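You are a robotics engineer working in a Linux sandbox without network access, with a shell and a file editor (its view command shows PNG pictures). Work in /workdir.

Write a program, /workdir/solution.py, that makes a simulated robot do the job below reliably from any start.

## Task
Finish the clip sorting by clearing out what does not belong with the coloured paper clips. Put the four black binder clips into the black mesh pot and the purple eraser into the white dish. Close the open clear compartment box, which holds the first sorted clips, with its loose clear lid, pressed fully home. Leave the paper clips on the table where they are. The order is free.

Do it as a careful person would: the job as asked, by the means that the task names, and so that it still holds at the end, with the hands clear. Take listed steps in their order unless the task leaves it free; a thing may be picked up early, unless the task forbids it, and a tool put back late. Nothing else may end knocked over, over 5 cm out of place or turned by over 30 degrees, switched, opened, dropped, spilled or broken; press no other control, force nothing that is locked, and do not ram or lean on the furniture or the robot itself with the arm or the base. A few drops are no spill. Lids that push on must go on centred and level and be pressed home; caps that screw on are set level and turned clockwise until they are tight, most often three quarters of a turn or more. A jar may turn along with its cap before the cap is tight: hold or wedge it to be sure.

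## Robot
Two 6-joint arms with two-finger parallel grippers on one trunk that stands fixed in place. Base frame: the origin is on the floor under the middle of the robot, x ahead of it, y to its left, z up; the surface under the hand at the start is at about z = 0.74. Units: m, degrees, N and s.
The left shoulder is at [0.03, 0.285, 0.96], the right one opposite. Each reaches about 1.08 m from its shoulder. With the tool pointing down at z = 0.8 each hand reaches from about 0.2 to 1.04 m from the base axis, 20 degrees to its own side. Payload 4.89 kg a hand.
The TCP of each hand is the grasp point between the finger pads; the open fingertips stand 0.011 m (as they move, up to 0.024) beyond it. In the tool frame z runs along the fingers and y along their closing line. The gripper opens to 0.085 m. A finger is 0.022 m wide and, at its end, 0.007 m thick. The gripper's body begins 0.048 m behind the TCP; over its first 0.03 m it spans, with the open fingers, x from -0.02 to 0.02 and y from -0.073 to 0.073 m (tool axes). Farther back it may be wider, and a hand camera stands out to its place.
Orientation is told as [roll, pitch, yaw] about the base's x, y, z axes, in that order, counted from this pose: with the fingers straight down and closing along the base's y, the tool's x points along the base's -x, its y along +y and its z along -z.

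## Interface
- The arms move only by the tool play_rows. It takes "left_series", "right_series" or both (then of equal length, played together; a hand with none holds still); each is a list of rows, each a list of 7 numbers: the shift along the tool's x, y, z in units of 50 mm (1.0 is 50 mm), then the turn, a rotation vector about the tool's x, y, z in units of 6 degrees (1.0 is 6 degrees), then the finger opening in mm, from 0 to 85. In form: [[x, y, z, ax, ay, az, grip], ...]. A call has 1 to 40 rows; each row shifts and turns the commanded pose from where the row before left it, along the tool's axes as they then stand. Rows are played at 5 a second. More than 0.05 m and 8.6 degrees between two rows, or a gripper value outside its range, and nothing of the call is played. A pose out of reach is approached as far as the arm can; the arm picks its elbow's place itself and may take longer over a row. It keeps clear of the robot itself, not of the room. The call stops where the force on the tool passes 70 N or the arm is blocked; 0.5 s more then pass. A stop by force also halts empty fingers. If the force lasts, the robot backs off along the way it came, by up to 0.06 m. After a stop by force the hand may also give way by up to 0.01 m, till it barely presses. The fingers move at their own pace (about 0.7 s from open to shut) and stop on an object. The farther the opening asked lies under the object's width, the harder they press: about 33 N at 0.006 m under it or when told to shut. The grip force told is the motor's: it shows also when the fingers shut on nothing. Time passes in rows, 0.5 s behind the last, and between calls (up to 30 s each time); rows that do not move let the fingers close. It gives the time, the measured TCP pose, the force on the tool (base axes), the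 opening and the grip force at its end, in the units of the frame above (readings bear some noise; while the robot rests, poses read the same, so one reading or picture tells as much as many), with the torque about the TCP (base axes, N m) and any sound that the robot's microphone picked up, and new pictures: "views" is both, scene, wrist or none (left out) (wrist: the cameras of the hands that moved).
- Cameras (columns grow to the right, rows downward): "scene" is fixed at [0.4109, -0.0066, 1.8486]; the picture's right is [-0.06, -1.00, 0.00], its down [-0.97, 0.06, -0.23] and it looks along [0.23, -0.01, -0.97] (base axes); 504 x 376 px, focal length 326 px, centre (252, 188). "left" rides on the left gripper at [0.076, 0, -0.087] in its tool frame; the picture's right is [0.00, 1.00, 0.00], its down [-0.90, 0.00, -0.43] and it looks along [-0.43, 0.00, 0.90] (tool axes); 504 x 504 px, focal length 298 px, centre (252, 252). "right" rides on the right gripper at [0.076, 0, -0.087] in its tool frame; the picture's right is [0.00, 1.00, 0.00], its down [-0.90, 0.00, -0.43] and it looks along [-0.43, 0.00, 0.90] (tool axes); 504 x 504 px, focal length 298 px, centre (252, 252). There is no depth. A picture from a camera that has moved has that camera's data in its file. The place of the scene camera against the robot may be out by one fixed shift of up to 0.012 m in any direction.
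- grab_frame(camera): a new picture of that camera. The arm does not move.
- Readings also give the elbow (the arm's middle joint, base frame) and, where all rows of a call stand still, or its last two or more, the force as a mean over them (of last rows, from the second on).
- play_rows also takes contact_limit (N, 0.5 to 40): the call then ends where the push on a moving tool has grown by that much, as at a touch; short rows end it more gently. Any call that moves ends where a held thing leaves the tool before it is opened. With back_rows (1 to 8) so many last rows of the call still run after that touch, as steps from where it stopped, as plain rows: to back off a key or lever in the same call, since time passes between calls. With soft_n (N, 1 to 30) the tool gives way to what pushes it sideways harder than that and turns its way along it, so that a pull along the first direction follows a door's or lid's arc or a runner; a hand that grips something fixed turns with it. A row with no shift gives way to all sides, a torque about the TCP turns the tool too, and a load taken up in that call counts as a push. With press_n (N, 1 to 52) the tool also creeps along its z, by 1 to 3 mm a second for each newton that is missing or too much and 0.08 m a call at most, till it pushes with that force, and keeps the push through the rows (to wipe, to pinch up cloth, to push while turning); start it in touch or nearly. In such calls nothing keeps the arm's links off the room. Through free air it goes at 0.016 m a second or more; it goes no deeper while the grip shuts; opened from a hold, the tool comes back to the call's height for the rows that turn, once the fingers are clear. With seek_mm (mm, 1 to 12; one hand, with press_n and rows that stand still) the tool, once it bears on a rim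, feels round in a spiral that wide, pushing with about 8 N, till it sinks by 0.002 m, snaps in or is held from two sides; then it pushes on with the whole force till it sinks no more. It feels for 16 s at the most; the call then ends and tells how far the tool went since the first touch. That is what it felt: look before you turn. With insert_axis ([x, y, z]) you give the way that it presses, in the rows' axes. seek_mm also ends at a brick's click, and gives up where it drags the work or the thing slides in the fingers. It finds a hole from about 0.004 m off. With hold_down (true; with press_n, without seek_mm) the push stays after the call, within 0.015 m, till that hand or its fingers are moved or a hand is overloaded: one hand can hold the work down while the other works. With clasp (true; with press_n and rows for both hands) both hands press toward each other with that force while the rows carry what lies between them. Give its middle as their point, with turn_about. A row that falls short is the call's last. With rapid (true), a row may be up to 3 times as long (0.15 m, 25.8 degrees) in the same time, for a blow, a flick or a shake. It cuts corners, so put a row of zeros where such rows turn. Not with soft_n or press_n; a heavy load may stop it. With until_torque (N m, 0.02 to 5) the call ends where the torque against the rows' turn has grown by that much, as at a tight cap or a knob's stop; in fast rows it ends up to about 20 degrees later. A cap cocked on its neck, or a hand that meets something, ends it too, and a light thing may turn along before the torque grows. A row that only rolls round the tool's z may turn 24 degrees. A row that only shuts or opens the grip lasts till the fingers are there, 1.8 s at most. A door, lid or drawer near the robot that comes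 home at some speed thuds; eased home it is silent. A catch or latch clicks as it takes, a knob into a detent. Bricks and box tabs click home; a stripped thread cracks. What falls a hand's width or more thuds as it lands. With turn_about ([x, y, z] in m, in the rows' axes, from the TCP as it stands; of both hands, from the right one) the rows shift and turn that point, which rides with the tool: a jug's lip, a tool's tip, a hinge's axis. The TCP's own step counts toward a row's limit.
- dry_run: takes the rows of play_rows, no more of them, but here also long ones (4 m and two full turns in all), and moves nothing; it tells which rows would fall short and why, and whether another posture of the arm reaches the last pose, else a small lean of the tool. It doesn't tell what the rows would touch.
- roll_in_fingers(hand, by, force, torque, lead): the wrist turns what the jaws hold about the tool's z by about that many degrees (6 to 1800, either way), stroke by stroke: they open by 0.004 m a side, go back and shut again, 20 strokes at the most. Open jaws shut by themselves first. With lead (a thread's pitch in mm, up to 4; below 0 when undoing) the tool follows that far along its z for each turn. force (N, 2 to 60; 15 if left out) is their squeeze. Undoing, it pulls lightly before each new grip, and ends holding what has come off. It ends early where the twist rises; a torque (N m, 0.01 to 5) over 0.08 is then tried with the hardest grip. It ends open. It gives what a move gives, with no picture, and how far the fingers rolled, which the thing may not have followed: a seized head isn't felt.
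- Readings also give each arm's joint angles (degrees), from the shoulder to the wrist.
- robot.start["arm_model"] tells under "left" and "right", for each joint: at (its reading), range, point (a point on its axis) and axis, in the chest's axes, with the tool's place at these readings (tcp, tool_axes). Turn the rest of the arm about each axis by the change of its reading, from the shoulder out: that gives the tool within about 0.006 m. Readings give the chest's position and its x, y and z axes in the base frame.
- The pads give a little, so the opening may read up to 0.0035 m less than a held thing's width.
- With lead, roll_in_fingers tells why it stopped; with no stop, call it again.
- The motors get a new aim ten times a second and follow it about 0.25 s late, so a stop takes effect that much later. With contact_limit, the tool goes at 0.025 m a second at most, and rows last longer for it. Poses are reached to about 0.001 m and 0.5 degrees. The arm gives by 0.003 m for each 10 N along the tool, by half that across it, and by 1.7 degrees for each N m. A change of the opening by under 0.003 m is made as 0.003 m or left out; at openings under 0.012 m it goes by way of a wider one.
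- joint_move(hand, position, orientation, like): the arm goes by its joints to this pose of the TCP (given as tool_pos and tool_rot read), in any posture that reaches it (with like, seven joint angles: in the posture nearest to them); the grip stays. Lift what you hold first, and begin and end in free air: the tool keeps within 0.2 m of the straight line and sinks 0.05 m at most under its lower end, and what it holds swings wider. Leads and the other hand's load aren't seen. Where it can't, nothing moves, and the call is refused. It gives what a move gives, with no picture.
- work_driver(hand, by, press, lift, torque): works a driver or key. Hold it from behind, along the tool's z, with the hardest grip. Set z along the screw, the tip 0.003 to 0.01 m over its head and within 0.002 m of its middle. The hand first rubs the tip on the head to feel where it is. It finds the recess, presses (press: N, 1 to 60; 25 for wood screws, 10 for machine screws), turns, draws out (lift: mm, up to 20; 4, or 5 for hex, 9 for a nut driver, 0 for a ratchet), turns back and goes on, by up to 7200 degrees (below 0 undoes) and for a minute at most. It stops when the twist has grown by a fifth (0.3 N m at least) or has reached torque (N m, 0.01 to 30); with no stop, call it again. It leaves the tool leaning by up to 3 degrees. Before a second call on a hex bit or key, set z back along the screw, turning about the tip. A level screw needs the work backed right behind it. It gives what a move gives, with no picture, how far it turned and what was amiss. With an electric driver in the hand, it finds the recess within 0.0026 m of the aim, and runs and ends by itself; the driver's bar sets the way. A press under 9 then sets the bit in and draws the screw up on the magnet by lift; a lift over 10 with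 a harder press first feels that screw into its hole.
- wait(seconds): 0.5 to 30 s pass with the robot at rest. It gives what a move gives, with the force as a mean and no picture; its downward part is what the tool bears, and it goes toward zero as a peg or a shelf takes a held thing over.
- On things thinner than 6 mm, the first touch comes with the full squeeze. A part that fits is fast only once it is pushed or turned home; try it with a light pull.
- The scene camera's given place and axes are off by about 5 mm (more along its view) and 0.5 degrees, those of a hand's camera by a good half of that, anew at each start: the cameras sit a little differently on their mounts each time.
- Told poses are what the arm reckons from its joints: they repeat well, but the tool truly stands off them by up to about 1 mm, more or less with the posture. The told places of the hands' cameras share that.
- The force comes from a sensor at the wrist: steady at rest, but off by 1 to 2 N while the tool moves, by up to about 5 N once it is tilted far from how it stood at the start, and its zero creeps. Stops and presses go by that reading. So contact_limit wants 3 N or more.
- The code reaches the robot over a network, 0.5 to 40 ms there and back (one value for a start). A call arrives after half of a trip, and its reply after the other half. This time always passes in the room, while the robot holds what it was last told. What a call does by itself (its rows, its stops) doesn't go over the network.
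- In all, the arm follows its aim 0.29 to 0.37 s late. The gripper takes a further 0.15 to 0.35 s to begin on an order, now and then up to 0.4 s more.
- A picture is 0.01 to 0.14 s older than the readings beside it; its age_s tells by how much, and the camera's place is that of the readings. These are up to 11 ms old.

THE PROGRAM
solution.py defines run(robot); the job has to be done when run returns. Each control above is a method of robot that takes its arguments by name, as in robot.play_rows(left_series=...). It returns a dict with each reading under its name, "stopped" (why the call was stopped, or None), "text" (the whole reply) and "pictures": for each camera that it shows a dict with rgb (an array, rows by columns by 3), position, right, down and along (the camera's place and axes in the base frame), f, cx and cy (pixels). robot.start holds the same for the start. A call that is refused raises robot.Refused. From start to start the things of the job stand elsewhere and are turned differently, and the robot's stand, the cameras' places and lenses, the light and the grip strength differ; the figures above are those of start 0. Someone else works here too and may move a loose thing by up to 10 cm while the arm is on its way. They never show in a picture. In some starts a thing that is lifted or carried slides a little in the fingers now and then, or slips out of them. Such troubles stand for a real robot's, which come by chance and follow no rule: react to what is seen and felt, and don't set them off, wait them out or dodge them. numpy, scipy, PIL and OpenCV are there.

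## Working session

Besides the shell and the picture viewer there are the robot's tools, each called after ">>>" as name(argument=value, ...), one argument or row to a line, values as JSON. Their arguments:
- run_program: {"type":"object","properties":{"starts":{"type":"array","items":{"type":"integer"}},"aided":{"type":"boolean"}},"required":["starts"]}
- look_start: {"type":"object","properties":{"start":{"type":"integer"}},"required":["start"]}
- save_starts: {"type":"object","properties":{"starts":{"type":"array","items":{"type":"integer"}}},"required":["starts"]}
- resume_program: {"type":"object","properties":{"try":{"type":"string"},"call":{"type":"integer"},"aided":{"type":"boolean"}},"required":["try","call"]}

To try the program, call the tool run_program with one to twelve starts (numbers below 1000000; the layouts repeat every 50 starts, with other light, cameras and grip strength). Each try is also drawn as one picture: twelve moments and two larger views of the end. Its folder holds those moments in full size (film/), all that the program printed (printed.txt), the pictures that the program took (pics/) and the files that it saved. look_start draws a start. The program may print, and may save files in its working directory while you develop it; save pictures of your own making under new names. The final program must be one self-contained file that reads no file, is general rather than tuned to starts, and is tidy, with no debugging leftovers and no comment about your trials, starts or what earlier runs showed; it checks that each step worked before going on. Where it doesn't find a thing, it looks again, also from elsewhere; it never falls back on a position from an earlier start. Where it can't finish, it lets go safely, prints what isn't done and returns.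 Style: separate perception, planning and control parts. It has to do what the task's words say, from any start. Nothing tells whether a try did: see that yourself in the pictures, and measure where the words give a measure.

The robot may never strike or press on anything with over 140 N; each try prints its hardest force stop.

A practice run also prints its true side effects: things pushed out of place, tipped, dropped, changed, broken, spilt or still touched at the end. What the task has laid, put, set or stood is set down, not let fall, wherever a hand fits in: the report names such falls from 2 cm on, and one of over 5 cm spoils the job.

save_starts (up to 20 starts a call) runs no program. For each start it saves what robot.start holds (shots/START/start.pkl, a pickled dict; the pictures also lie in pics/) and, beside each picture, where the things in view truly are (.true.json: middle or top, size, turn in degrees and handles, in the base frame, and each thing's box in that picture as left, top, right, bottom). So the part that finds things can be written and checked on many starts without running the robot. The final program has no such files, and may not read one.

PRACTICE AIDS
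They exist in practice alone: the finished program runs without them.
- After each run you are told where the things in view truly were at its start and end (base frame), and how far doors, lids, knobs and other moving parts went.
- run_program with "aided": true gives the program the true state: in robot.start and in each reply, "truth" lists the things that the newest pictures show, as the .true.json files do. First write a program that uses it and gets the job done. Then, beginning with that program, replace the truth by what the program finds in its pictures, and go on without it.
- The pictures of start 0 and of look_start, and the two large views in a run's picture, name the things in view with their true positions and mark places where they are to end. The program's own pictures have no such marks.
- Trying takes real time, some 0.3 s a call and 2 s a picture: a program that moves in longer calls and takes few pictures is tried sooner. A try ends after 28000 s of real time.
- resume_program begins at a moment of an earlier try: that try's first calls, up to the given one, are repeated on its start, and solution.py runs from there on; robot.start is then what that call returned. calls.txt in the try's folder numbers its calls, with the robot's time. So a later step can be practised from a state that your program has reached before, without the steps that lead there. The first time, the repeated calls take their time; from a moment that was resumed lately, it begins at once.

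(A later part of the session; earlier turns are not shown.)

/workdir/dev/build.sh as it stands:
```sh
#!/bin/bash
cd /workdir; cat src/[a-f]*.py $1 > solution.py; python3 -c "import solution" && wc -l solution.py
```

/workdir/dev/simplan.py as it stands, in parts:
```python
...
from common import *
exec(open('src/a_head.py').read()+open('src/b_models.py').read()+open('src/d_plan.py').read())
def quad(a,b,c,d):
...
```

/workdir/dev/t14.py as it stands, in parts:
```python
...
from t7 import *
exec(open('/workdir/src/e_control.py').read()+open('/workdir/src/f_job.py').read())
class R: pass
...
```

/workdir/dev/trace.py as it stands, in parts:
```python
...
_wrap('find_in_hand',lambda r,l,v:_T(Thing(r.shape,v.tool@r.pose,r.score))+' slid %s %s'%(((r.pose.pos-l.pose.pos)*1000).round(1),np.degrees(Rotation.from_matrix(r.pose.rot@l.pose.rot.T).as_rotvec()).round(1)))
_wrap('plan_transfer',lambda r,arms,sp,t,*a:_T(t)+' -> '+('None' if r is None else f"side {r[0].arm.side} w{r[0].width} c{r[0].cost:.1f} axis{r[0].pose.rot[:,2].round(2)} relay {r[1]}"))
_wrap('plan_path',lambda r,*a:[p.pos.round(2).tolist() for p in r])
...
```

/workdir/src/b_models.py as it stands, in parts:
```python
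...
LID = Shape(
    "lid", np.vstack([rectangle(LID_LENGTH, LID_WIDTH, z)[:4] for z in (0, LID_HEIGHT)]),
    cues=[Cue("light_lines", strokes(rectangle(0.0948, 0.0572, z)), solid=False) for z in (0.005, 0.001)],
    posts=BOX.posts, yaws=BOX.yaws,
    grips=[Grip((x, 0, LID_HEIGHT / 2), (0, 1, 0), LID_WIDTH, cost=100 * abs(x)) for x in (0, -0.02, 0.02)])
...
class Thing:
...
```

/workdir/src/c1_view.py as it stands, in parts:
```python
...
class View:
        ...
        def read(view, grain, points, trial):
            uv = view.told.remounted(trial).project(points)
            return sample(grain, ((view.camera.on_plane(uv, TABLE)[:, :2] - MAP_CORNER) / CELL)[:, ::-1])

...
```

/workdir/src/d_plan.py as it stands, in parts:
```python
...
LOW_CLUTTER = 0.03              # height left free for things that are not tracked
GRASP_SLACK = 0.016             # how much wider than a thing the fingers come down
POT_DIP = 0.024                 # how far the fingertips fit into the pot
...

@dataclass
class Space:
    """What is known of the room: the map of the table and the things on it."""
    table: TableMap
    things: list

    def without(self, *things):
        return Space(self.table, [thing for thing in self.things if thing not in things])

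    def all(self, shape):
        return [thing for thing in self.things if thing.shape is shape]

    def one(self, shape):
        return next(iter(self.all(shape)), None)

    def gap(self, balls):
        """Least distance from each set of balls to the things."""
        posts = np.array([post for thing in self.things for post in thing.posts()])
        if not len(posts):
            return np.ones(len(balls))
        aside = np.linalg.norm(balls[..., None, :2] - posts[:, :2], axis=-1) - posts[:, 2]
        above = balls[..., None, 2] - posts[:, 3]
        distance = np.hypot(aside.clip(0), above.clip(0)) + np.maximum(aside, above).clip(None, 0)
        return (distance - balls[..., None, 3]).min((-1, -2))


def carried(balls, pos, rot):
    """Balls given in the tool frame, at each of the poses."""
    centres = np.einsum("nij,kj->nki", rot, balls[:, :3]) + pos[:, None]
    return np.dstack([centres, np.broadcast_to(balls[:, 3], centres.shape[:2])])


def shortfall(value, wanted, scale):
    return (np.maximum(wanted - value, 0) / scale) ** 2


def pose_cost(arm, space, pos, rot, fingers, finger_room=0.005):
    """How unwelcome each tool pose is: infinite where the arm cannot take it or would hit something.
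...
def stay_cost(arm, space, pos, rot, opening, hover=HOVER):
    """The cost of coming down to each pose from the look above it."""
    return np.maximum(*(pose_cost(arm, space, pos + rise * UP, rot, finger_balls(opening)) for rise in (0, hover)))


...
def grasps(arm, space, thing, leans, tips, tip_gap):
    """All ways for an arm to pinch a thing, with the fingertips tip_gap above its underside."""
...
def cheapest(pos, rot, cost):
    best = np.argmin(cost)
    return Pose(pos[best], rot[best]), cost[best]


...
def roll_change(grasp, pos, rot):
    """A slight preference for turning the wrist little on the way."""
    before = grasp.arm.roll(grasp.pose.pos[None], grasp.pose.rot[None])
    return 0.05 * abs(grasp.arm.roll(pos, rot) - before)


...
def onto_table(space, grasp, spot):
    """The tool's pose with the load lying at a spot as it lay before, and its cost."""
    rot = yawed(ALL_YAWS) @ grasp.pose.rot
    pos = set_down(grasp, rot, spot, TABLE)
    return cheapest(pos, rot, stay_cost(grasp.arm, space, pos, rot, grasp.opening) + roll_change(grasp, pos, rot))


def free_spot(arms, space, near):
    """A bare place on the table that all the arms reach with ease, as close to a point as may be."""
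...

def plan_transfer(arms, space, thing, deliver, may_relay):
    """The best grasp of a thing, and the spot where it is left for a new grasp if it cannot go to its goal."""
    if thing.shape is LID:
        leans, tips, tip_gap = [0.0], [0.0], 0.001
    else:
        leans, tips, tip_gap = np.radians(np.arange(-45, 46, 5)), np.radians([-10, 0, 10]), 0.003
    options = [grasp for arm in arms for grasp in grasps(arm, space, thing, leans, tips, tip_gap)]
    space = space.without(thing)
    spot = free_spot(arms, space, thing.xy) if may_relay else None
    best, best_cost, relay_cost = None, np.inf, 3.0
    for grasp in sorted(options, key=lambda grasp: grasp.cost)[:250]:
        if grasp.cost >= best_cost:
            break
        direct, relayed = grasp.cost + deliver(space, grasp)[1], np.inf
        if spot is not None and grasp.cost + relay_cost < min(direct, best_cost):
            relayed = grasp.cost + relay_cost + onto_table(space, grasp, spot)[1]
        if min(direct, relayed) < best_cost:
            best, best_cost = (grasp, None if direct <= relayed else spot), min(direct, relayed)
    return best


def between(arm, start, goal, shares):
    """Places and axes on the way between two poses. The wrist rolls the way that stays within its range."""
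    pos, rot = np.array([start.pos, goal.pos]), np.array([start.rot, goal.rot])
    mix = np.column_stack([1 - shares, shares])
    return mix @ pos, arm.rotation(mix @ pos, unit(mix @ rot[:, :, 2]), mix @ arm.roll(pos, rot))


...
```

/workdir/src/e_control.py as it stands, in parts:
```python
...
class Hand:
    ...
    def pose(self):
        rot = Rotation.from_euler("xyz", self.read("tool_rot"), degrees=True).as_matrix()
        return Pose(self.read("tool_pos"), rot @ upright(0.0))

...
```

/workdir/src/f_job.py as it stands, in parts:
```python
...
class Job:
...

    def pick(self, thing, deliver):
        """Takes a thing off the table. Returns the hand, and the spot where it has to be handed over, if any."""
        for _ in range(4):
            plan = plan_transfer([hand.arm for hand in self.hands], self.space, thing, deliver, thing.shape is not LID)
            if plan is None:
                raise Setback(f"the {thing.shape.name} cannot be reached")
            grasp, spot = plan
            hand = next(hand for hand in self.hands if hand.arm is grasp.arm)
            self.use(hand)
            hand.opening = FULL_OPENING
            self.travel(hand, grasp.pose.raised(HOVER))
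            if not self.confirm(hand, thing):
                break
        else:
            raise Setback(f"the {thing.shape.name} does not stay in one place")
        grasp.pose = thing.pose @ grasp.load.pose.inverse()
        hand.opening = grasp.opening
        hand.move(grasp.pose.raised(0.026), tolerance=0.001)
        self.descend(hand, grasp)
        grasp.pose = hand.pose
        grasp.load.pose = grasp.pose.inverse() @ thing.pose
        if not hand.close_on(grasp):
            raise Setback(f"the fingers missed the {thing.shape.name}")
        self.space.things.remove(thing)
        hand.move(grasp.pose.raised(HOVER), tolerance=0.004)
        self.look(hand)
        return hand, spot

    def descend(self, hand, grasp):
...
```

```bash
cd /workdir; python3 - <<'E'
s=open('src/d_plan.py').read()
a=s.index('def plan_transfer');b=s.index('def between')
s=s[:a]+'''@dataclass
class Plan:
    grasp: Grasp = None
    cost: float = np.inf
    relay_spot: np.ndarray = None       # where the thing is set down for a new grasp, if it has to be


def best_plan(options, deliver):
    best = Plan()
    for grasp in sorted(options, key=lambda grasp: grasp.cost):
        if grasp.cost >= best.cost:
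            break
        best = min(best, Plan(grasp, grasp.cost + deliver(grasp)[1]), key=lambda plan: plan.cost)
    return best


def plan_transfer(arms, space, thing, deliver, may_relay=True):
    """The best way to take a thing to its goal: with one grasp, or with two by way of a free spot."""
    if thing.shape is LID:
        leans, tips, tip_gap, may_relay = [0.0], [0.0], 0.001, False
    else:
        leans, tips, tip_gap = np.radians(np.arange(-45, 46, 5)), np.radians([-10, 0, 10]), 0.003
    options = [grasp for arm in arms for grasp in grasps(arm, space, thing, leans, tips, tip_gap)]
    space = space.without(thing)
    direct = best_plan(options, lambda grasp: deliver(space, grasp))
    spot = free_spot(arms, space, thing.xy) if may_relay and direct.cost > RELAY_COST else None
    if spot is None:
        return direct
    first = best_plan(options, lambda grasp: onto_table(space, grasp, spot))
    if first.cost + RELAY_COST >= direct.cost:
        return direct
    laid = Thing(thing.shape, onto_table(space, first.grasp, spot)[0] @ first.grasp.load.pose)
    total = first.cost + RELAY_COST + plan_transfer(arms, space, laid, deliver, may_relay=False).cost
    return Plan(first.grasp, total, spot) if total < direct.cost else direct


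'''+s[b:]
s=s.replace("GRASP_SLACK = 0.016 ","RELAY_COST = 3.0                # what a second grasp is worth, against crowded or stretched poses\nGRASP_SLACK = 0.016 ")
s=s.replace('''    """The tool's pose with the load lying at a spot as it lay before, and its cost."""''','''    """The tool's pose with the load lying at a spot, best pointing ahead, and its cost."""''')
s=s.replace('''    return cheapest(pos, rot, stay_cost(grasp.arm, space, pos, rot, grasp.opening) + roll_change(grasp, pos, rot))
''','''    across = abs((rot @ grasp.load.pose.rot)[:, 1, 0])
    return cheapest(pos, rot, stay_cost(grasp.arm, space, pos, rot, grasp.opening) + roll_change(grasp, pos, rot)
                    + 0.5 * across)
''')
open('src/d_plan.py','w').write(s)
s=open('src/f_job.py').read()
s=s.replace('''deliver, thing.shape is not LID)
            if plan is None:''','''deliver)
            if plan.grasp is None:''').replace("            grasp, spot = plan\n","            grasp = plan.grasp\n").replace("        return hand, spot\n","        return hand, plan.relay_spot\n")
open('src/f_job.py','w').write(s)
s=open('dev/trace.py').read()
s=s.replace('''('None' if r is None else f"side {r[0].arm.side} w{r[0].width} c{r[0].cost:.1f} axis{r[0].pose.rot[:,2].round(2)} relay {r[1]}")''','''('None' if r.grasp is None else f"side {r.grasp.arm.side} w{r.grasp.width} c{r.grasp.cost:.1f}/{r.cost:.1f} axis{r.grasp.pose.rot[:,2].round(2)} relay {r.relay_spot}")''')
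open('dev/trace.py','w').write(s)
E
dev/build.sh dev/trace.py; wc -l src/*
```

```text
1428 solution.py
   17 src/a_head.py
  215 src/b_models.py
  189 src/c1_view.py
  169 src/c2_fit.py
   55 src/c3_table.py
  361 src/d_plan.py
   95 src/e_control.py
  282 src/f_job.py
 1383 total
```

>>> run_program(
  starts=[0,3],
  aided=true,
)

```text
start 0: the program ran to its end; ended at 563 s after 242 calls; force stops 0; side effects: none; picture: runs/010_start0/film.png
truly, at the start (base frame, m): compartment box middle [0.49, 0.103, 0.75], turned -90.0 degrees; binder clip middle [0.849, -0.104, 0.748], turned -92.0 degrees; pen pot middle [0.61, -0.233, 0.789], turned 86.0 degrees; binder clip middle [0.769, -0.009, 0.748], turned -139.0 degrees; binder clip middle [0.81, 0.26, 0.748], turned -178.0 degrees; binder clip middle [0.662, 0.024, 0.748], turned -162.0 degrees; eraser middle [1.001, 0.213, 0.746], turned -164.0 degrees; weighing dish middle [0.994, -0.27, 0.752], turned -13.0 degrees; tare key middle [0.718, -0.325, 0.757], slid to -0.0 (shut 0.0, open 0.002); power key middle [0.718, -0.245, 0.757], slid to -0.0 (shut 0.0, open 0.002); counting scale middle [0.76, -0.285, 0.751], turned -90.0 degrees; paper clip middle [0.503, 0.13, 0.743], turned -90.0 degrees; paper clip middle [0.477, 0.131, 0.743], turned -90.0 degrees; paper clip middle [0.503, 0.069, 0.743], turned -90.0 degrees; paper clip middle [0.477, 0.069, 0.743], turned -90.0 degrees; pick-up magnet middle [0.75, -0.51, 0.77], turned -90.0 degrees
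truly, at the end (base frame, m): compartment box middle [0.491, 0.102, 0.75], turned -90.0 degrees; binder clip middle [0.61, -0.239, 0.752], turned -97.0 degrees; pen pot middle [0.611, -0.233, 0.789], turned 86.0 degrees; binder clip middle [0.618, -0.239, 0.765], turned -143.0 degrees; binder clip middle [0.615, -0.242, 0.772], turned 128.0 degrees; binder clip middle [0.617, -0.235, 0.759], turned 138.0 degrees; eraser middle [0.994, -0.27, 0.762], turned 157.0 degrees; weighing dish middle [0.994, -0.27, 0.752], turned -13.0 degrees
truly, parts that move: tare key slides from 0 (shut) to 2 (open) mm: -0 at the start, -0 to -0 on the way, -0 at the end; power key slides from 0 (shut) to 2 (open) mm: -0 at the start, -0 to -0 on the way, -0 at the end; blue-edged board turns from 4 (shut) to -50 (open) degrees: 0 at the start, 0 to 1.4 on the way, 1.4 at the end; wide cable flap turns from 0 (shut) to 100 (open) degrees: -0 at the start, -0 to -0 on the way, -0 at the end; narrow cable flap turns from 0 (shut) to 100 (open) degrees: -0 at the start, -0 to -0 on the way, -0 at the end
Trying again: the binder clip slipped from the fingers.
The job is done.

start 3: the program ran to its end; ended at 1168 s after 471 calls; force stops 0; side effects: screen long was pushed out of place; picture: runs/010_start3/film.png
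truly, at the start (base frame, m): compartment box middle [0.49, 0.103, 0.75], turned -90.0 degrees; binder clip middle [0.888, -0.13, 0.748], turned 175.0 degrees; pen pot middle [0.599, -0.269, 0.789], turned 65.0 degrees; binder clip middle [0.811, 0.005, 0.748], turned 0.0 degrees; binder clip middle [0.868, 0.246, 0.748], turned -46.0 degrees; binder clip middle [0.68, 0.058, 0.748], turned 16.0 degrees; eraser middle [0.987, 0.199, 0.746], turned 142.0 degrees; weighing dish middle [0.796, -0.115, 0.752], turned -123.0 degrees; power key middle [0.718, -0.245, 0.757], slid to -0.0 (shut 0.0, open 0.002); tare key middle [0.718, -0.325, 0.757], slid to -0.0 (shut 0.0, open 0.002); box lid middle [0.54, -0.06, 0.743], turned -90.0 degrees; counting scale middle [0.76, -0.285, 0.751], turned -90.0 degrees; paper clip middle [0.503, 0.13, 0.743], turned -90.0 degrees; paper clip middle [0.477, 0.131, 0.743], turned -90.0 degrees; paper clip middle [0.503, 0.069, 0.743], turned -90.0 degrees; paper clip middle [0.477, 0.069, 0.743], turned -90.0 degrees
truly, at the end (base frame, m): compartment box middle [0.491, 0.104, 0.75], turned -90.0 degrees; binder clip middle [0.601, -0.263, 0.76], turned 179.0 degrees; pen pot middle [0.599, -0.269, 0.789], turned 65.0 degrees; binder clip middle [0.594, -0.268, 0.76], turned 93.0 degrees; binder clip middle [0.606, -0.272, 0.777], turned -76.0 degrees; binder clip middle [0.604, -0.273, 0.752], turned -2.0 degrees; eraser middle [0.798, -0.116, 0.762], turned 165.0 degrees; weighing dish middle [0.798, -0.117, 0.752], turned -122.0 degrees
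truly, parts that move: power key slides from 0 (shut) to 2 (open) mm: -0 at the start, -0 to -0 on the way, -0 at the end; tare key slides from 0 (shut) to 2 (open) mm: -0 at the start, -0 to -0 on the way, -0 at the end; blue-edged board turns from 4 (shut) to -50 (open) degrees: 0 at the start, 0 to 4 on the way, 4 at the end; wide cable flap turns from 0 (shut) to 100 (open) degrees: -0 at the start, -0 to -0 on the way, -0 at the end
solution.py:1420: UserWarning: Gimbal lock detected. Setting third angle to zero since it is not possible to uniquely determine all angles.
  t=_time.process_time();_ts(s,v);_L('STOCK %.0fs'%(_time.process_time()-t),*['\n    '+_T(t) for t in s.space.things],'\n    alike',[(t.xy.round(2).tolist(),round(t.score,2)) for t in s.lookalikes],'in dish',s.eraser_in_dish)
solution.py:1416: UserWarning: Gimbal lock detected. Setting third angle to zero since it is not possible to uniquely determine all angles.
  _wrap('plan_transfer',lambda r,arms,sp,t,*a:_T(t)+' -> '+('None' if r.grasp is None else f"side {r.grasp.arm.side} w{r.grasp.width} c{r.grasp.cost:.1f}/{r.cost:.1f} axis{r.grasp.pose.rot[:,2].round(2)} relay {r.relay_spot}"))
Trying again: the binder clip is not where it was.
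solution.py:1414: UserWarning: Gimbal lock detected. Setting third angle to zero since it is not possible to uniquely determine all angles.
  _wrap('find_again',lambda r,t,*a:_T(r)+(' moved %s'%((r.pose.pos-t.pose.pos)*1000).round(1) if r else ''))
Trying again: the fingers missed the binder clip.
Trying again: the fingers missed the binder clip.
The job is done.
```

```bash
cd /workdir; ls; ls src dev runs; wc -l src/*; ls runs/010_start3 runs/010_start0
```

```text
dev
pics
runs
shots
solution.py
src
start0
view
dev:
build.sh
common.py
job_survey.py
lib.py
lib0.py
med.py
mont.py
screens.py
simplan.py
t1.py
t10.py
t11.py
t12.py
t13.py
t14.py
t2.py
t3.py
t4.py
t5.py
t6.py
t7.py
t8.py
t9.py
tab.py
trace.py

runs:
002_start1
004_start0
005_start0
006_start0
007_start0
008_start0
008_start12
008_start3
008_start6
008_start7
008_start9
009_start0
009_start12
009_start18
009_start20
009_start26
009_start3
009_start6
009_start9
010_start0
010_start3

src:
a_head.py
b_models.py
c1_view.py
c2_fit.py
c3_table.py
d_plan.py
e_control.py
f_job.py
   17 src/a_head.py
  215 src/b_models.py
  189 src/c1_view.py
  169 src/c2_fit.py
   55 src/c3_table.py
  361 src/d_plan.py
   95 src/e_control.py
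  282 src/f_job.py
 1383 total
runs/010_start0:
calls.txt
film
film.png
log.txt
map.pkl
pics
printed.txt
solution.py

runs/010_start3:
calls.txt
film
film.png
log.txt
map.pkl
pics
printed.txt
solution.py
```

```bash
cd /workdir; cat src/a_head.py src/b_models.py src/c1_view.py
```

```text
"""Clip sorting: lid onto the box, binder clips into the pot, eraser into the dish.

The parts are: models (shapes of the things and of the hand), perception (pictures
to poses), planning (poses to grasps and paths), control (paths to robot calls) and
the job, which ties them together and checks every step.
Lengths are in metres and angles in radians, in the robot's base frame.
"""
from copy import copy
from dataclasses import dataclass, field, replace
from functools import cached_property
from itertools import combinations, product

import cv2
import numpy as np
from scipy import ndimage, optimize
from scipy.spatial.transform import Rotation

# ======================================================================== models

TABLE = 0.74
UP = np.array([0.0, 0.0, 1.0])
FULL_OPENING = 0.085
CAMERA_IN_TOOL = np.array([0.076, 0.0, -0.087])


def unit(v):
    return v / np.linalg.norm(v, axis=-1, keepdims=True)


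def turn(rotvec):
    return Rotation.from_rotvec(rotvec).as_matrix()


def yawed(angle):
    return turn(np.multiply.outer(angle, UP))


def angle_between(a, b):
    return Rotation.from_matrix(a.T @ b).magnitude()


@dataclass
class Pose:
    """A place and the axes there, as the columns of rot."""
    pos: np.ndarray
    rot: np.ndarray

    def apply(self, points):
        return np.asarray(points) @ self.rot.T + self.pos

    def __matmul__(self, other):
        return Pose(self.apply(other.pos), self.rot @ other.rot)

    def inverse(self):
        return Pose(-self.rot.T @ self.pos, self.rot.T)

    def shifted(self, shift):
        return Pose(self.pos + shift, self.rot)

    def raised(self, height):
        return self.shifted(height * UP)


STILL = Pose(np.zeros(3), np.eye(3))


def cuboid(xs, ys, zs):
    return np.array(list(product(xs, ys, zs)))


def circle(radius, z, count=48, closed=False):
    a = np.arange(count + closed) * 2 * np.pi / count
    return np.column_stack([radius * np.cos(a), radius * np.sin(a), np.full(len(a), z)])


def rectangle(length, width, z):
    return cuboid([-length / 2, length / 2], [-width / 2, width / 2], [z])[[0, 1, 3, 2, 0]]


def strokes(*polylines):
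    """Start and end points of all the straight pieces of some lines."""
    return np.vstack([np.repeat(np.array(line, float), 2, axis=0)[1:-1] for line in polylines])


@dataclass
class Cue:
    """A part of a thing that shows in pictures: a convex solid by its corners, or thin lines as strokes."""
    evidence: str               # the View's map in which it stands out
    points: np.ndarray
    solid: bool = True
    weight: float = 1.0
    coarseness: float = 1.0     # widens the strip that is compared across its edges


@dataclass
class Grip:
    """Where a thing can be pinched, in its own frame."""
    point: tuple
    axis: tuple
    width: float
    cost: float = 0.0


@dataclass(eq=False)
class Shape:
    """A kind of thing, in its own frame."""
    name: str
    points: np.ndarray          # corners that span it
    cues: list
    posts: list                 # (point, radius) of upright cylinders that cover it
    yaws: np.ndarray            # the turns on the table that are worth telling apart
    least_score: float = 0.6    # how well the cues must fit for the thing to count as seen
    rests: list = field(default_factory=lambda: [np.eye(3)])   # the ways it can lie, likeliest first
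    grips: list = field(default_factory=list)

    def lying(self, xy, yaw, rest=0):
        rot = yawed(yaw) @ self.rests[rest]
        return Pose(np.array([*xy, TABLE - (self.points @ rot[2]).min()]), rot)


POT_RADIUS, POT_INNER_RADIUS, POT_HEIGHT = 0.040, 0.037, 0.098
DISH_RADIUS, DISH_HEIGHT, DISH_FLOOR = 0.039, 0.025, 0.003
BOX_LENGTH, BOX_WIDTH, BOX_HEIGHT = 0.093, 0.055, 0.021
LID_LENGTH, LID_WIDTH, LID_HEIGHT = 0.097, 0.059, 0.006
LID_HOME = 0.017                # height of the underside of a lid that is pressed home
CLIP_COUNT = 4

CLIP_BODY = np.vstack([cuboid([-0.009], [-0.016, 0.016], [-0.008, 0.008]),
                       cuboid([0.011], [-0.016, 0.016], [-0.003, 0.003])])
CLIP_HANDLES = strokes([(0.018, -0.0055, 0), (0.038, -0.006, 0), (0.041, -0.003, 0),
                        (0.041, 0.003, 0), (0.038, 0.006, 0), (0.018, 0.0055, 0)])
CLIP = Shape(
    "binder clip", np.vstack([CLIP_BODY, cuboid([0.042], [-0.006, 0.006], [-0.001, 0.001])]),
    cues=[Cue("colourless", CLIP_BODY), Cue("black", CLIP_BODY, weight=0.5),
          Cue("wiry", CLIP_HANDLES, solid=False, weight=0.7)],
    posts=[((0, -0.006, 0), 0.013), ((0, 0.006, 0), 0.013), ((0.033, 0, 0), 0.009)],
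    yaws=np.radians(np.arange(0, 360, 15)),
    rests=[turn([0, 0.14, 0]), turn([0, -np.pi / 2, 0]), turn([np.pi / 2, 0, 0])],
    grips=[Grip((0.002, 0, 0), (0, 1, 0), 0.032), Grip((0.032, 0, 0), (0, 1, 0), 0.014, cost=4.0),
           Grip((-0.004, 0, 0), (0, 0, 1), 0.016)])
ERASER = Shape(
    "eraser", cuboid([-0.031, 0.031], [-0.011, 0.011], [-0.006, 0.006]),
    cues=[Cue("purple", cuboid([-0.029, 0.006], [-0.0105, 0.0105], [-0.006, 0.006])),
          Cue("purple_or_white", cuboid([-0.029, 0.031], [-0.0105, 0.0105], [-0.006, 0.006]))],
    posts=[((x, 0, 0), 0.014) for x in (-0.02, 0, 0.02)],
    yaws=CLIP.yaws,
    rests=[np.eye(3), turn([np.pi / 2, 0, 0])],
    grips=[Grip((0, 0, 0), (0, 1, 0), 0.022), Grip((0, 0, 0), (0, 0, 1), 0.012),
           Grip((-0.01, 0, 0), (0, 1, 0), 0.022, cost=0.4), Grip((0.01, 0, 0), (0, 1, 0), 0.022, cost=0.4),
           Grip((0, 0, 0), (1, 0, 0), 0.062, cost=1.0)])
POT = Shape(
    "pot", np.vstack([circle(POT_RADIUS, 0, 12), circle(POT_RADIUS, POT_HEIGHT, 12)]),
    cues=[Cue("colourless", strokes(circle(0.039, POT_HEIGHT - 0.002, closed=True)), solid=False, coarseness=2.0),
          Cue("black", circle(0.041, 0.005), weight=0.5)],
    posts=[((0, 0, 0), POT_RADIUS)], yaws=np.zeros(1), least_score=0.5)
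DISH = Shape(
    "dish", np.vstack([circle(0.022, 0, 12), circle(DISH_RADIUS, DISH_HEIGHT, 12)]),
    cues=[Cue("white", np.vstack([circle(0.021, 0), circle(0.04, DISH_HEIGHT - 0.0015)]))],
    posts=[((0, 0, 0), DISH_RADIUS)], yaws=np.zeros(1))
BOX = Shape(
    "box", np.vstack([rectangle(BOX_LENGTH, BOX_WIDTH, z)[:4] for z in (0, BOX_HEIGHT)]),
    cues=[Cue("light_lines", strokes(rectangle(0.0915, 0.0538, 0.02)), solid=False),
          Cue("light_lines", np.vstack([cuboid([-0.044, 0.044], [0], [0.02]),
                                        cuboid([-0.0153, 0.0153], [-0.025, 0.025], [0.02])]), solid=False),
          Cue("light_lines", strokes(rectangle(0.09, 0.052, 0.001)), solid=False, weight=0.5)],
    posts=[((x, y, 0), 0.018) for x in (-0.032, 0, 0.032) for y in (-0.013, 0.013)],
    yaws=np.radians(np.arange(0, 180, 4)))
LID = Shape(
    "lid", np.vstack([rectangle(LID_LENGTH, LID_WIDTH, z)[:4] for z in (0, LID_HEIGHT)]),
    cues=[Cue("light_lines", strokes(rectangle(0.0948, 0.0572, z)), solid=False) for z in (0.005, 0.001)],
    posts=BOX.posts, yaws=BOX.yaws,
    grips=[Grip((x, 0, LID_HEIGHT / 2), (0, 1, 0), LID_WIDTH, cost=100 * abs(x)) for x in (0, -0.02, 0.02)])
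ERASER_ON_WHITE = replace(ERASER, cues=ERASER.cues[:1])


@dataclass(eq=False)
class Thing:
    shape: Shape
    pose: Pose
    score: float = 0.0

    @property
    def xy(self):
        return self.pose.pos[:2]

    @property
    def points(self):
        return self.pose.apply(self.shape.points)

    def distance(self, other):
        return np.linalg.norm(self.xy - other.xy)

    def posts(self):
        """Rows of x, y, radius and top."""
        top = self.points[:, 2].max()
        return [[*self.pose.apply(point)[:2], radius, top] for point, radius in self.shape.posts]


def tip_reach(opening):
    """How far the fingertips stand beyond the TCP: they swing on links as they close."""
    return np.sqrt(0.0575 ** 2 - (opening / 2 - 0.0056) ** 2) - 0.033


def hand_blocks(opening):
    """Corners of convex blocks that make up what the hand's camera sees of the hand."""
    half, tip = opening / 2, tip_reach(opening)
    pad = cuboid([-0.0115, 0.0115], [half, half + 0.0095], [tip - 0.04, tip + 0.0005])
    links = np.vstack([cuboid([-0.015, 0.015], [half + 0.005, half + 0.012], [tip - 0.036]),
                       cuboid([-0.015, 0.015], [half + 0.028], [tip - 0.045]),
                       cuboid([-0.02, 0.02], [0.006, 0.064 + half / 4], [-0.066])])
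    palm = cuboid([0, 0.025], [-0.045, 0.045], [-0.075, -0.054])
    return [pad, pad * [1, -1, 1], links, links * [1, -1, 1], palm]


def finger_balls(opening):
    """Rows of x, y, z and radius that cover the fingers' ends, in the tool frame."""
    half, tip = opening / 2, tip_reach(opening)
    pads = [(x, half + 0.004, tip - back, 0.004) for x in (-0.007, 0.007) for back in (0.004, 0.018, 0.032)]
    one = np.array(pads + [(0, half + 0.007, tip - back, 0.007) for back in (0.012, 0.026)])
    return np.vstack([one, one * [1, -1, 1, 1]])


def hand_balls(opening):
    """Rows of x, y, z and radius that cover the rest of the hand and its camera."""
    half, tip = opening / 2, tip_reach(opening)
    knuckle, crank = np.array([half + 0.016, tip - 0.052]), np.array([0.05 + half / 5, -0.07])
    one = np.array([(0, *point, 0.015) for point in np.linspace(knuckle, crank, 3)])
    middle = [(0, 0, -0.07, 0.028), (0, 0, -0.1, 0.04), (0, 0, -0.14, 0.04), (0, 0, -0.19, 0.045),
              (0.078, 0, -0.102, 0.03), (0.055, 0, -0.13, 0.03)]
    return np.vstack([one, one * [1, -1, 1, 1], middle])


# ==================================================================== perception

CELL = 0.002                                # size of a pixel in maps of the table
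MAP_CORNER, MAP_SIZE = np.array([0.1, -0.8]), (600, 800)
MAP_POINTS = np.dstack([*(MAP_CORNER[:, None, None] + CELL * np.indices(MAP_SIZE)), np.full(MAP_SIZE, TABLE)])


def blur(image, sigma):
    return cv2.GaussianBlur(np.float32(image), (0, 0), sigma)


def sample(image, uv):
    """Values of an image between its pixels; zero outside it."""
    rows = np.float32(uv).reshape(-1, uv.shape[-2], 2)
    return cv2.remap(image, rows, None, cv2.INTER_LINEAR).reshape(uv.shape[:-1])


def ramp(values, start, end):
    return np.clip((values - start) / (end - start), 0, 1)


def disc(radius):
    return cv2.getStructuringElement(cv2.MORPH_ELLIPSE, (2 * round(radius) + 1,) * 2)


@dataclass
class Camera:
    """A pinhole camera; its axes are the picture's right, its down and the line of sight."""
    pose: Pose
    focal: float
    centre: np.ndarray

    def project(self, points):
        local = (points - self.pose.pos) @ self.pose.rot
        return self.centre + self.focal * local[..., :2] / np.maximum(local[..., 2:], 1e-3)

    def on_plane(self, uv, height):
        ray = ((uv - self.centre) / self.focal) @ self.pose.rot[:, :2].T + self.pose.rot[:, 2]
        return self.pose.pos + ray * (height - self.pose.pos[2]) / np.minimum(ray[..., 2:], -0.05)

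    def scale(self, point):
        """Pixels to the metre at a point."""
        return self.focal / max((point - self.pose.pos) @ self.pose.rot[:, 2], 0.03)

    def remounted(self, error):
        """The camera as it truly sits, given the shift and turn of its mount."""
        return Camera(self.pose @ Pose(error[:3], turn(error[3:])), self.focal, self.centre)


class View:
    """A picture from a hand's camera."""

    def __init__(self, picture, tool, opening):
        axes = np.column_stack([picture["right"], picture["down"], picture["along"]])
        self.told = Camera(Pose(np.array(picture["position"]), Rotation.from_matrix(axes).as_matrix()),
                           picture["f"], np.array([picture["cx"], picture["cy"]]) - 0.5)
        self.camera, self.tool, self.opening = self.told, tool, opening
        self.rgb = np.asarray(picture["rgb"], np.uint8)

    def corrected(self, mount_error):
        self.camera = self.told.remounted(mount_error)
        self.__dict__.pop("clear", None)
        return self

    def silhouette(self, points):
        mask = np.zeros(self.rgb.shape[:2], np.uint8)
        return cv2.fillConvexPoly(mask, cv2.convexHull(np.int32(self.camera.project(points).round())), 1) > 0

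    @cached_property
    def clear(self):
        """1 where the hand itself is not in the way."""
        hand = np.any([self.silhouette(self.tool.apply(block)) for block in hand_blocks(self.opening)], axis=0)
        return np.float32(~ndimage.binary_dilation(hand, iterations=2))

    def without(self, *things):
        """The same view, with what some things cover of it left out."""
        mask = np.zeros(self.rgb.shape[:2], np.uint8)
        for thing in things:
            for cue in thing.shape.cues:
                uv = np.int32(self.camera.project(thing.pose.apply(cue.points)).round())
                if cue.solid:
                    cv2.fillConvexPoly(mask, cv2.convexHull(uv), 1)
                else:
                    cv2.polylines(mask, list(uv.reshape(-1, 2, 2)), False, 1)
        view = copy(self)
        view.clear = self.clear * (1 - cv2.dilate(mask, disc(3)))
        return view

    def from_above(self, image, points=MAP_POINTS):
        """An image laid out on a grid of points."""
        return sample(image, self.camera.project(points))

    @cached_property
    def pixels_per_mm(self):
        return self.camera.scale(self.camera.on_plane(self.camera.centre, TABLE)) / 1000

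    @cached_property
    def low(self):
        return blur(self.rgb, 0.6).min(2)

    @cached_property
    def high(self):
        return blur(self.rgb, 0.6).max(2)

    def _relative(self, tone):
        """A tone over its usual level on the table nearby."""
        step = max(round(6 * self.pixels_per_mm), 3)
        coarse, clear = tone[step // 2::step, step // 2::step], self.clear[step // 2::step, step // 2::step] > 0
        coarse = np.where(clear, coarse, np.percentile(coarse[clear], 60))
        return tone / (5 + cv2.resize(np.float32(cv2.medianBlur(np.uint8(coarse), 31)), tone.shape[::-1]))

    def _ridges(self, image, operation):
        return cv2.morphologyEx(image, operation, disc(max(2.5 * self.pixels_per_mm, 2)))

    @cached_property
    def brightness(self):
        return self.high / np.median(self.high[self.clear > 0])

    @cached_property
    def colourless(self):
        return ramp(self._relative(self.high - self.low), 0.75, 0.25)

    @cached_property
    def black(self):
        return self.colourless * ramp(self.brightness, 1.0, 0.6)

    @cached_property
    def white(self):
        return ramp(self.low / (self.high + 5), 0.58, 0.76) * ramp(self.brightness, 0.55, 0.9)

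    @cached_property
    def purple(self):
        red, green, blue = np.moveaxis(blur(self.rgb, 0.8), 2, 0)
        return ramp((red - green) / (blue + 20), -0.04, 0.04) * ramp((blue - green) / (blue + 20), 0.05, 0.3)

    @cached_property
    def purple_or_white(self):
        return np.maximum(self.purple, self.white)

    @cached_property
    def light_lines(self):
        return np.tanh(self._ridges(self.low, cv2.MORPH_TOPHAT) / 35)

    @cached_property
    def wiry(self):
        return np.maximum(self.light_lines, np.tanh(5 * self._ridges(self.brightness, cv2.MORPH_BLACKHAT)))

    def grain(self, sigma):
        """The table's texture at one scale, seen from above, and where it is in sight."""
        seen = self.from_above(cv2.erode(self.clear, disc(6), borderValue=0))
        shade = seen * self.from_above(np.log(np.float32(self.rgb[..., :2]).mean(2) + 10))
        fine, coarse = (blur(shade, s) / (blur(seen, s) + 1e-4) for s in (sigma, 3 * sigma))
        return np.tanh((fine - coarse) / 0.02) * seen, seen


def likeness(first, second, sigma):
    """Local correlation of two views' grain."""
    (a, a_seen), (b, b_seen) = first, second
    both = a_seen * b_seen
    power = np.sqrt(blur(a * a * both, sigma) * blur(b * b * both, sigma)) + 0.01
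    return both * (blur(both, sigma) > 0.6) * blur(a * b * both, sigma) / power


def mount_error(views):
    """How a camera sits off its told place: the error that makes its views of the table agree."""
    spread = np.array([0.003] * 3 + [0.005] * 3)
    error = np.zeros(6)
    for sigma in (3.5, 2.0, 1.2, 0.9):
        grains = [view.corrected(error).grain(sigma) for view in views]
        pairs = []
        for (a, first), (b, second) in combinations(zip(views, grains), 2):
            weight = likeness(first, second, 4 + 3 * sigma)[::4, ::4] - 0.2
            if (weight > 0).any():
                pairs.append((a, b, first[0], second[0], MAP_POINTS[::4, ::4][weight > 0], weight[weight > 0]))

        def read(view, grain, points, trial):
            uv = view.told.remounted(trial).project(points)
            return sample(grain, ((view.camera.on_plane(uv, TABLE)[:, :2] - MAP_CORNER) / CELL)[:, ::-1])

        def misfit(trial):
            return np.concatenate([weight * (read(a, first, points, trial) - read(b, second, points, trial))
                                   for a, b, first, second, points, weight in pairs] + [trial / spread])

        def slopes(trial):
            return np.column_stack([(misfit(trial + d) - misfit(trial - d)) / (2 * d.sum())
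                                    for d in np.diag(spread / 5)])

        error = optimize.least_squares(misfit, error, slopes, x_scale=spread, max_nfev=6).x
    return error
```

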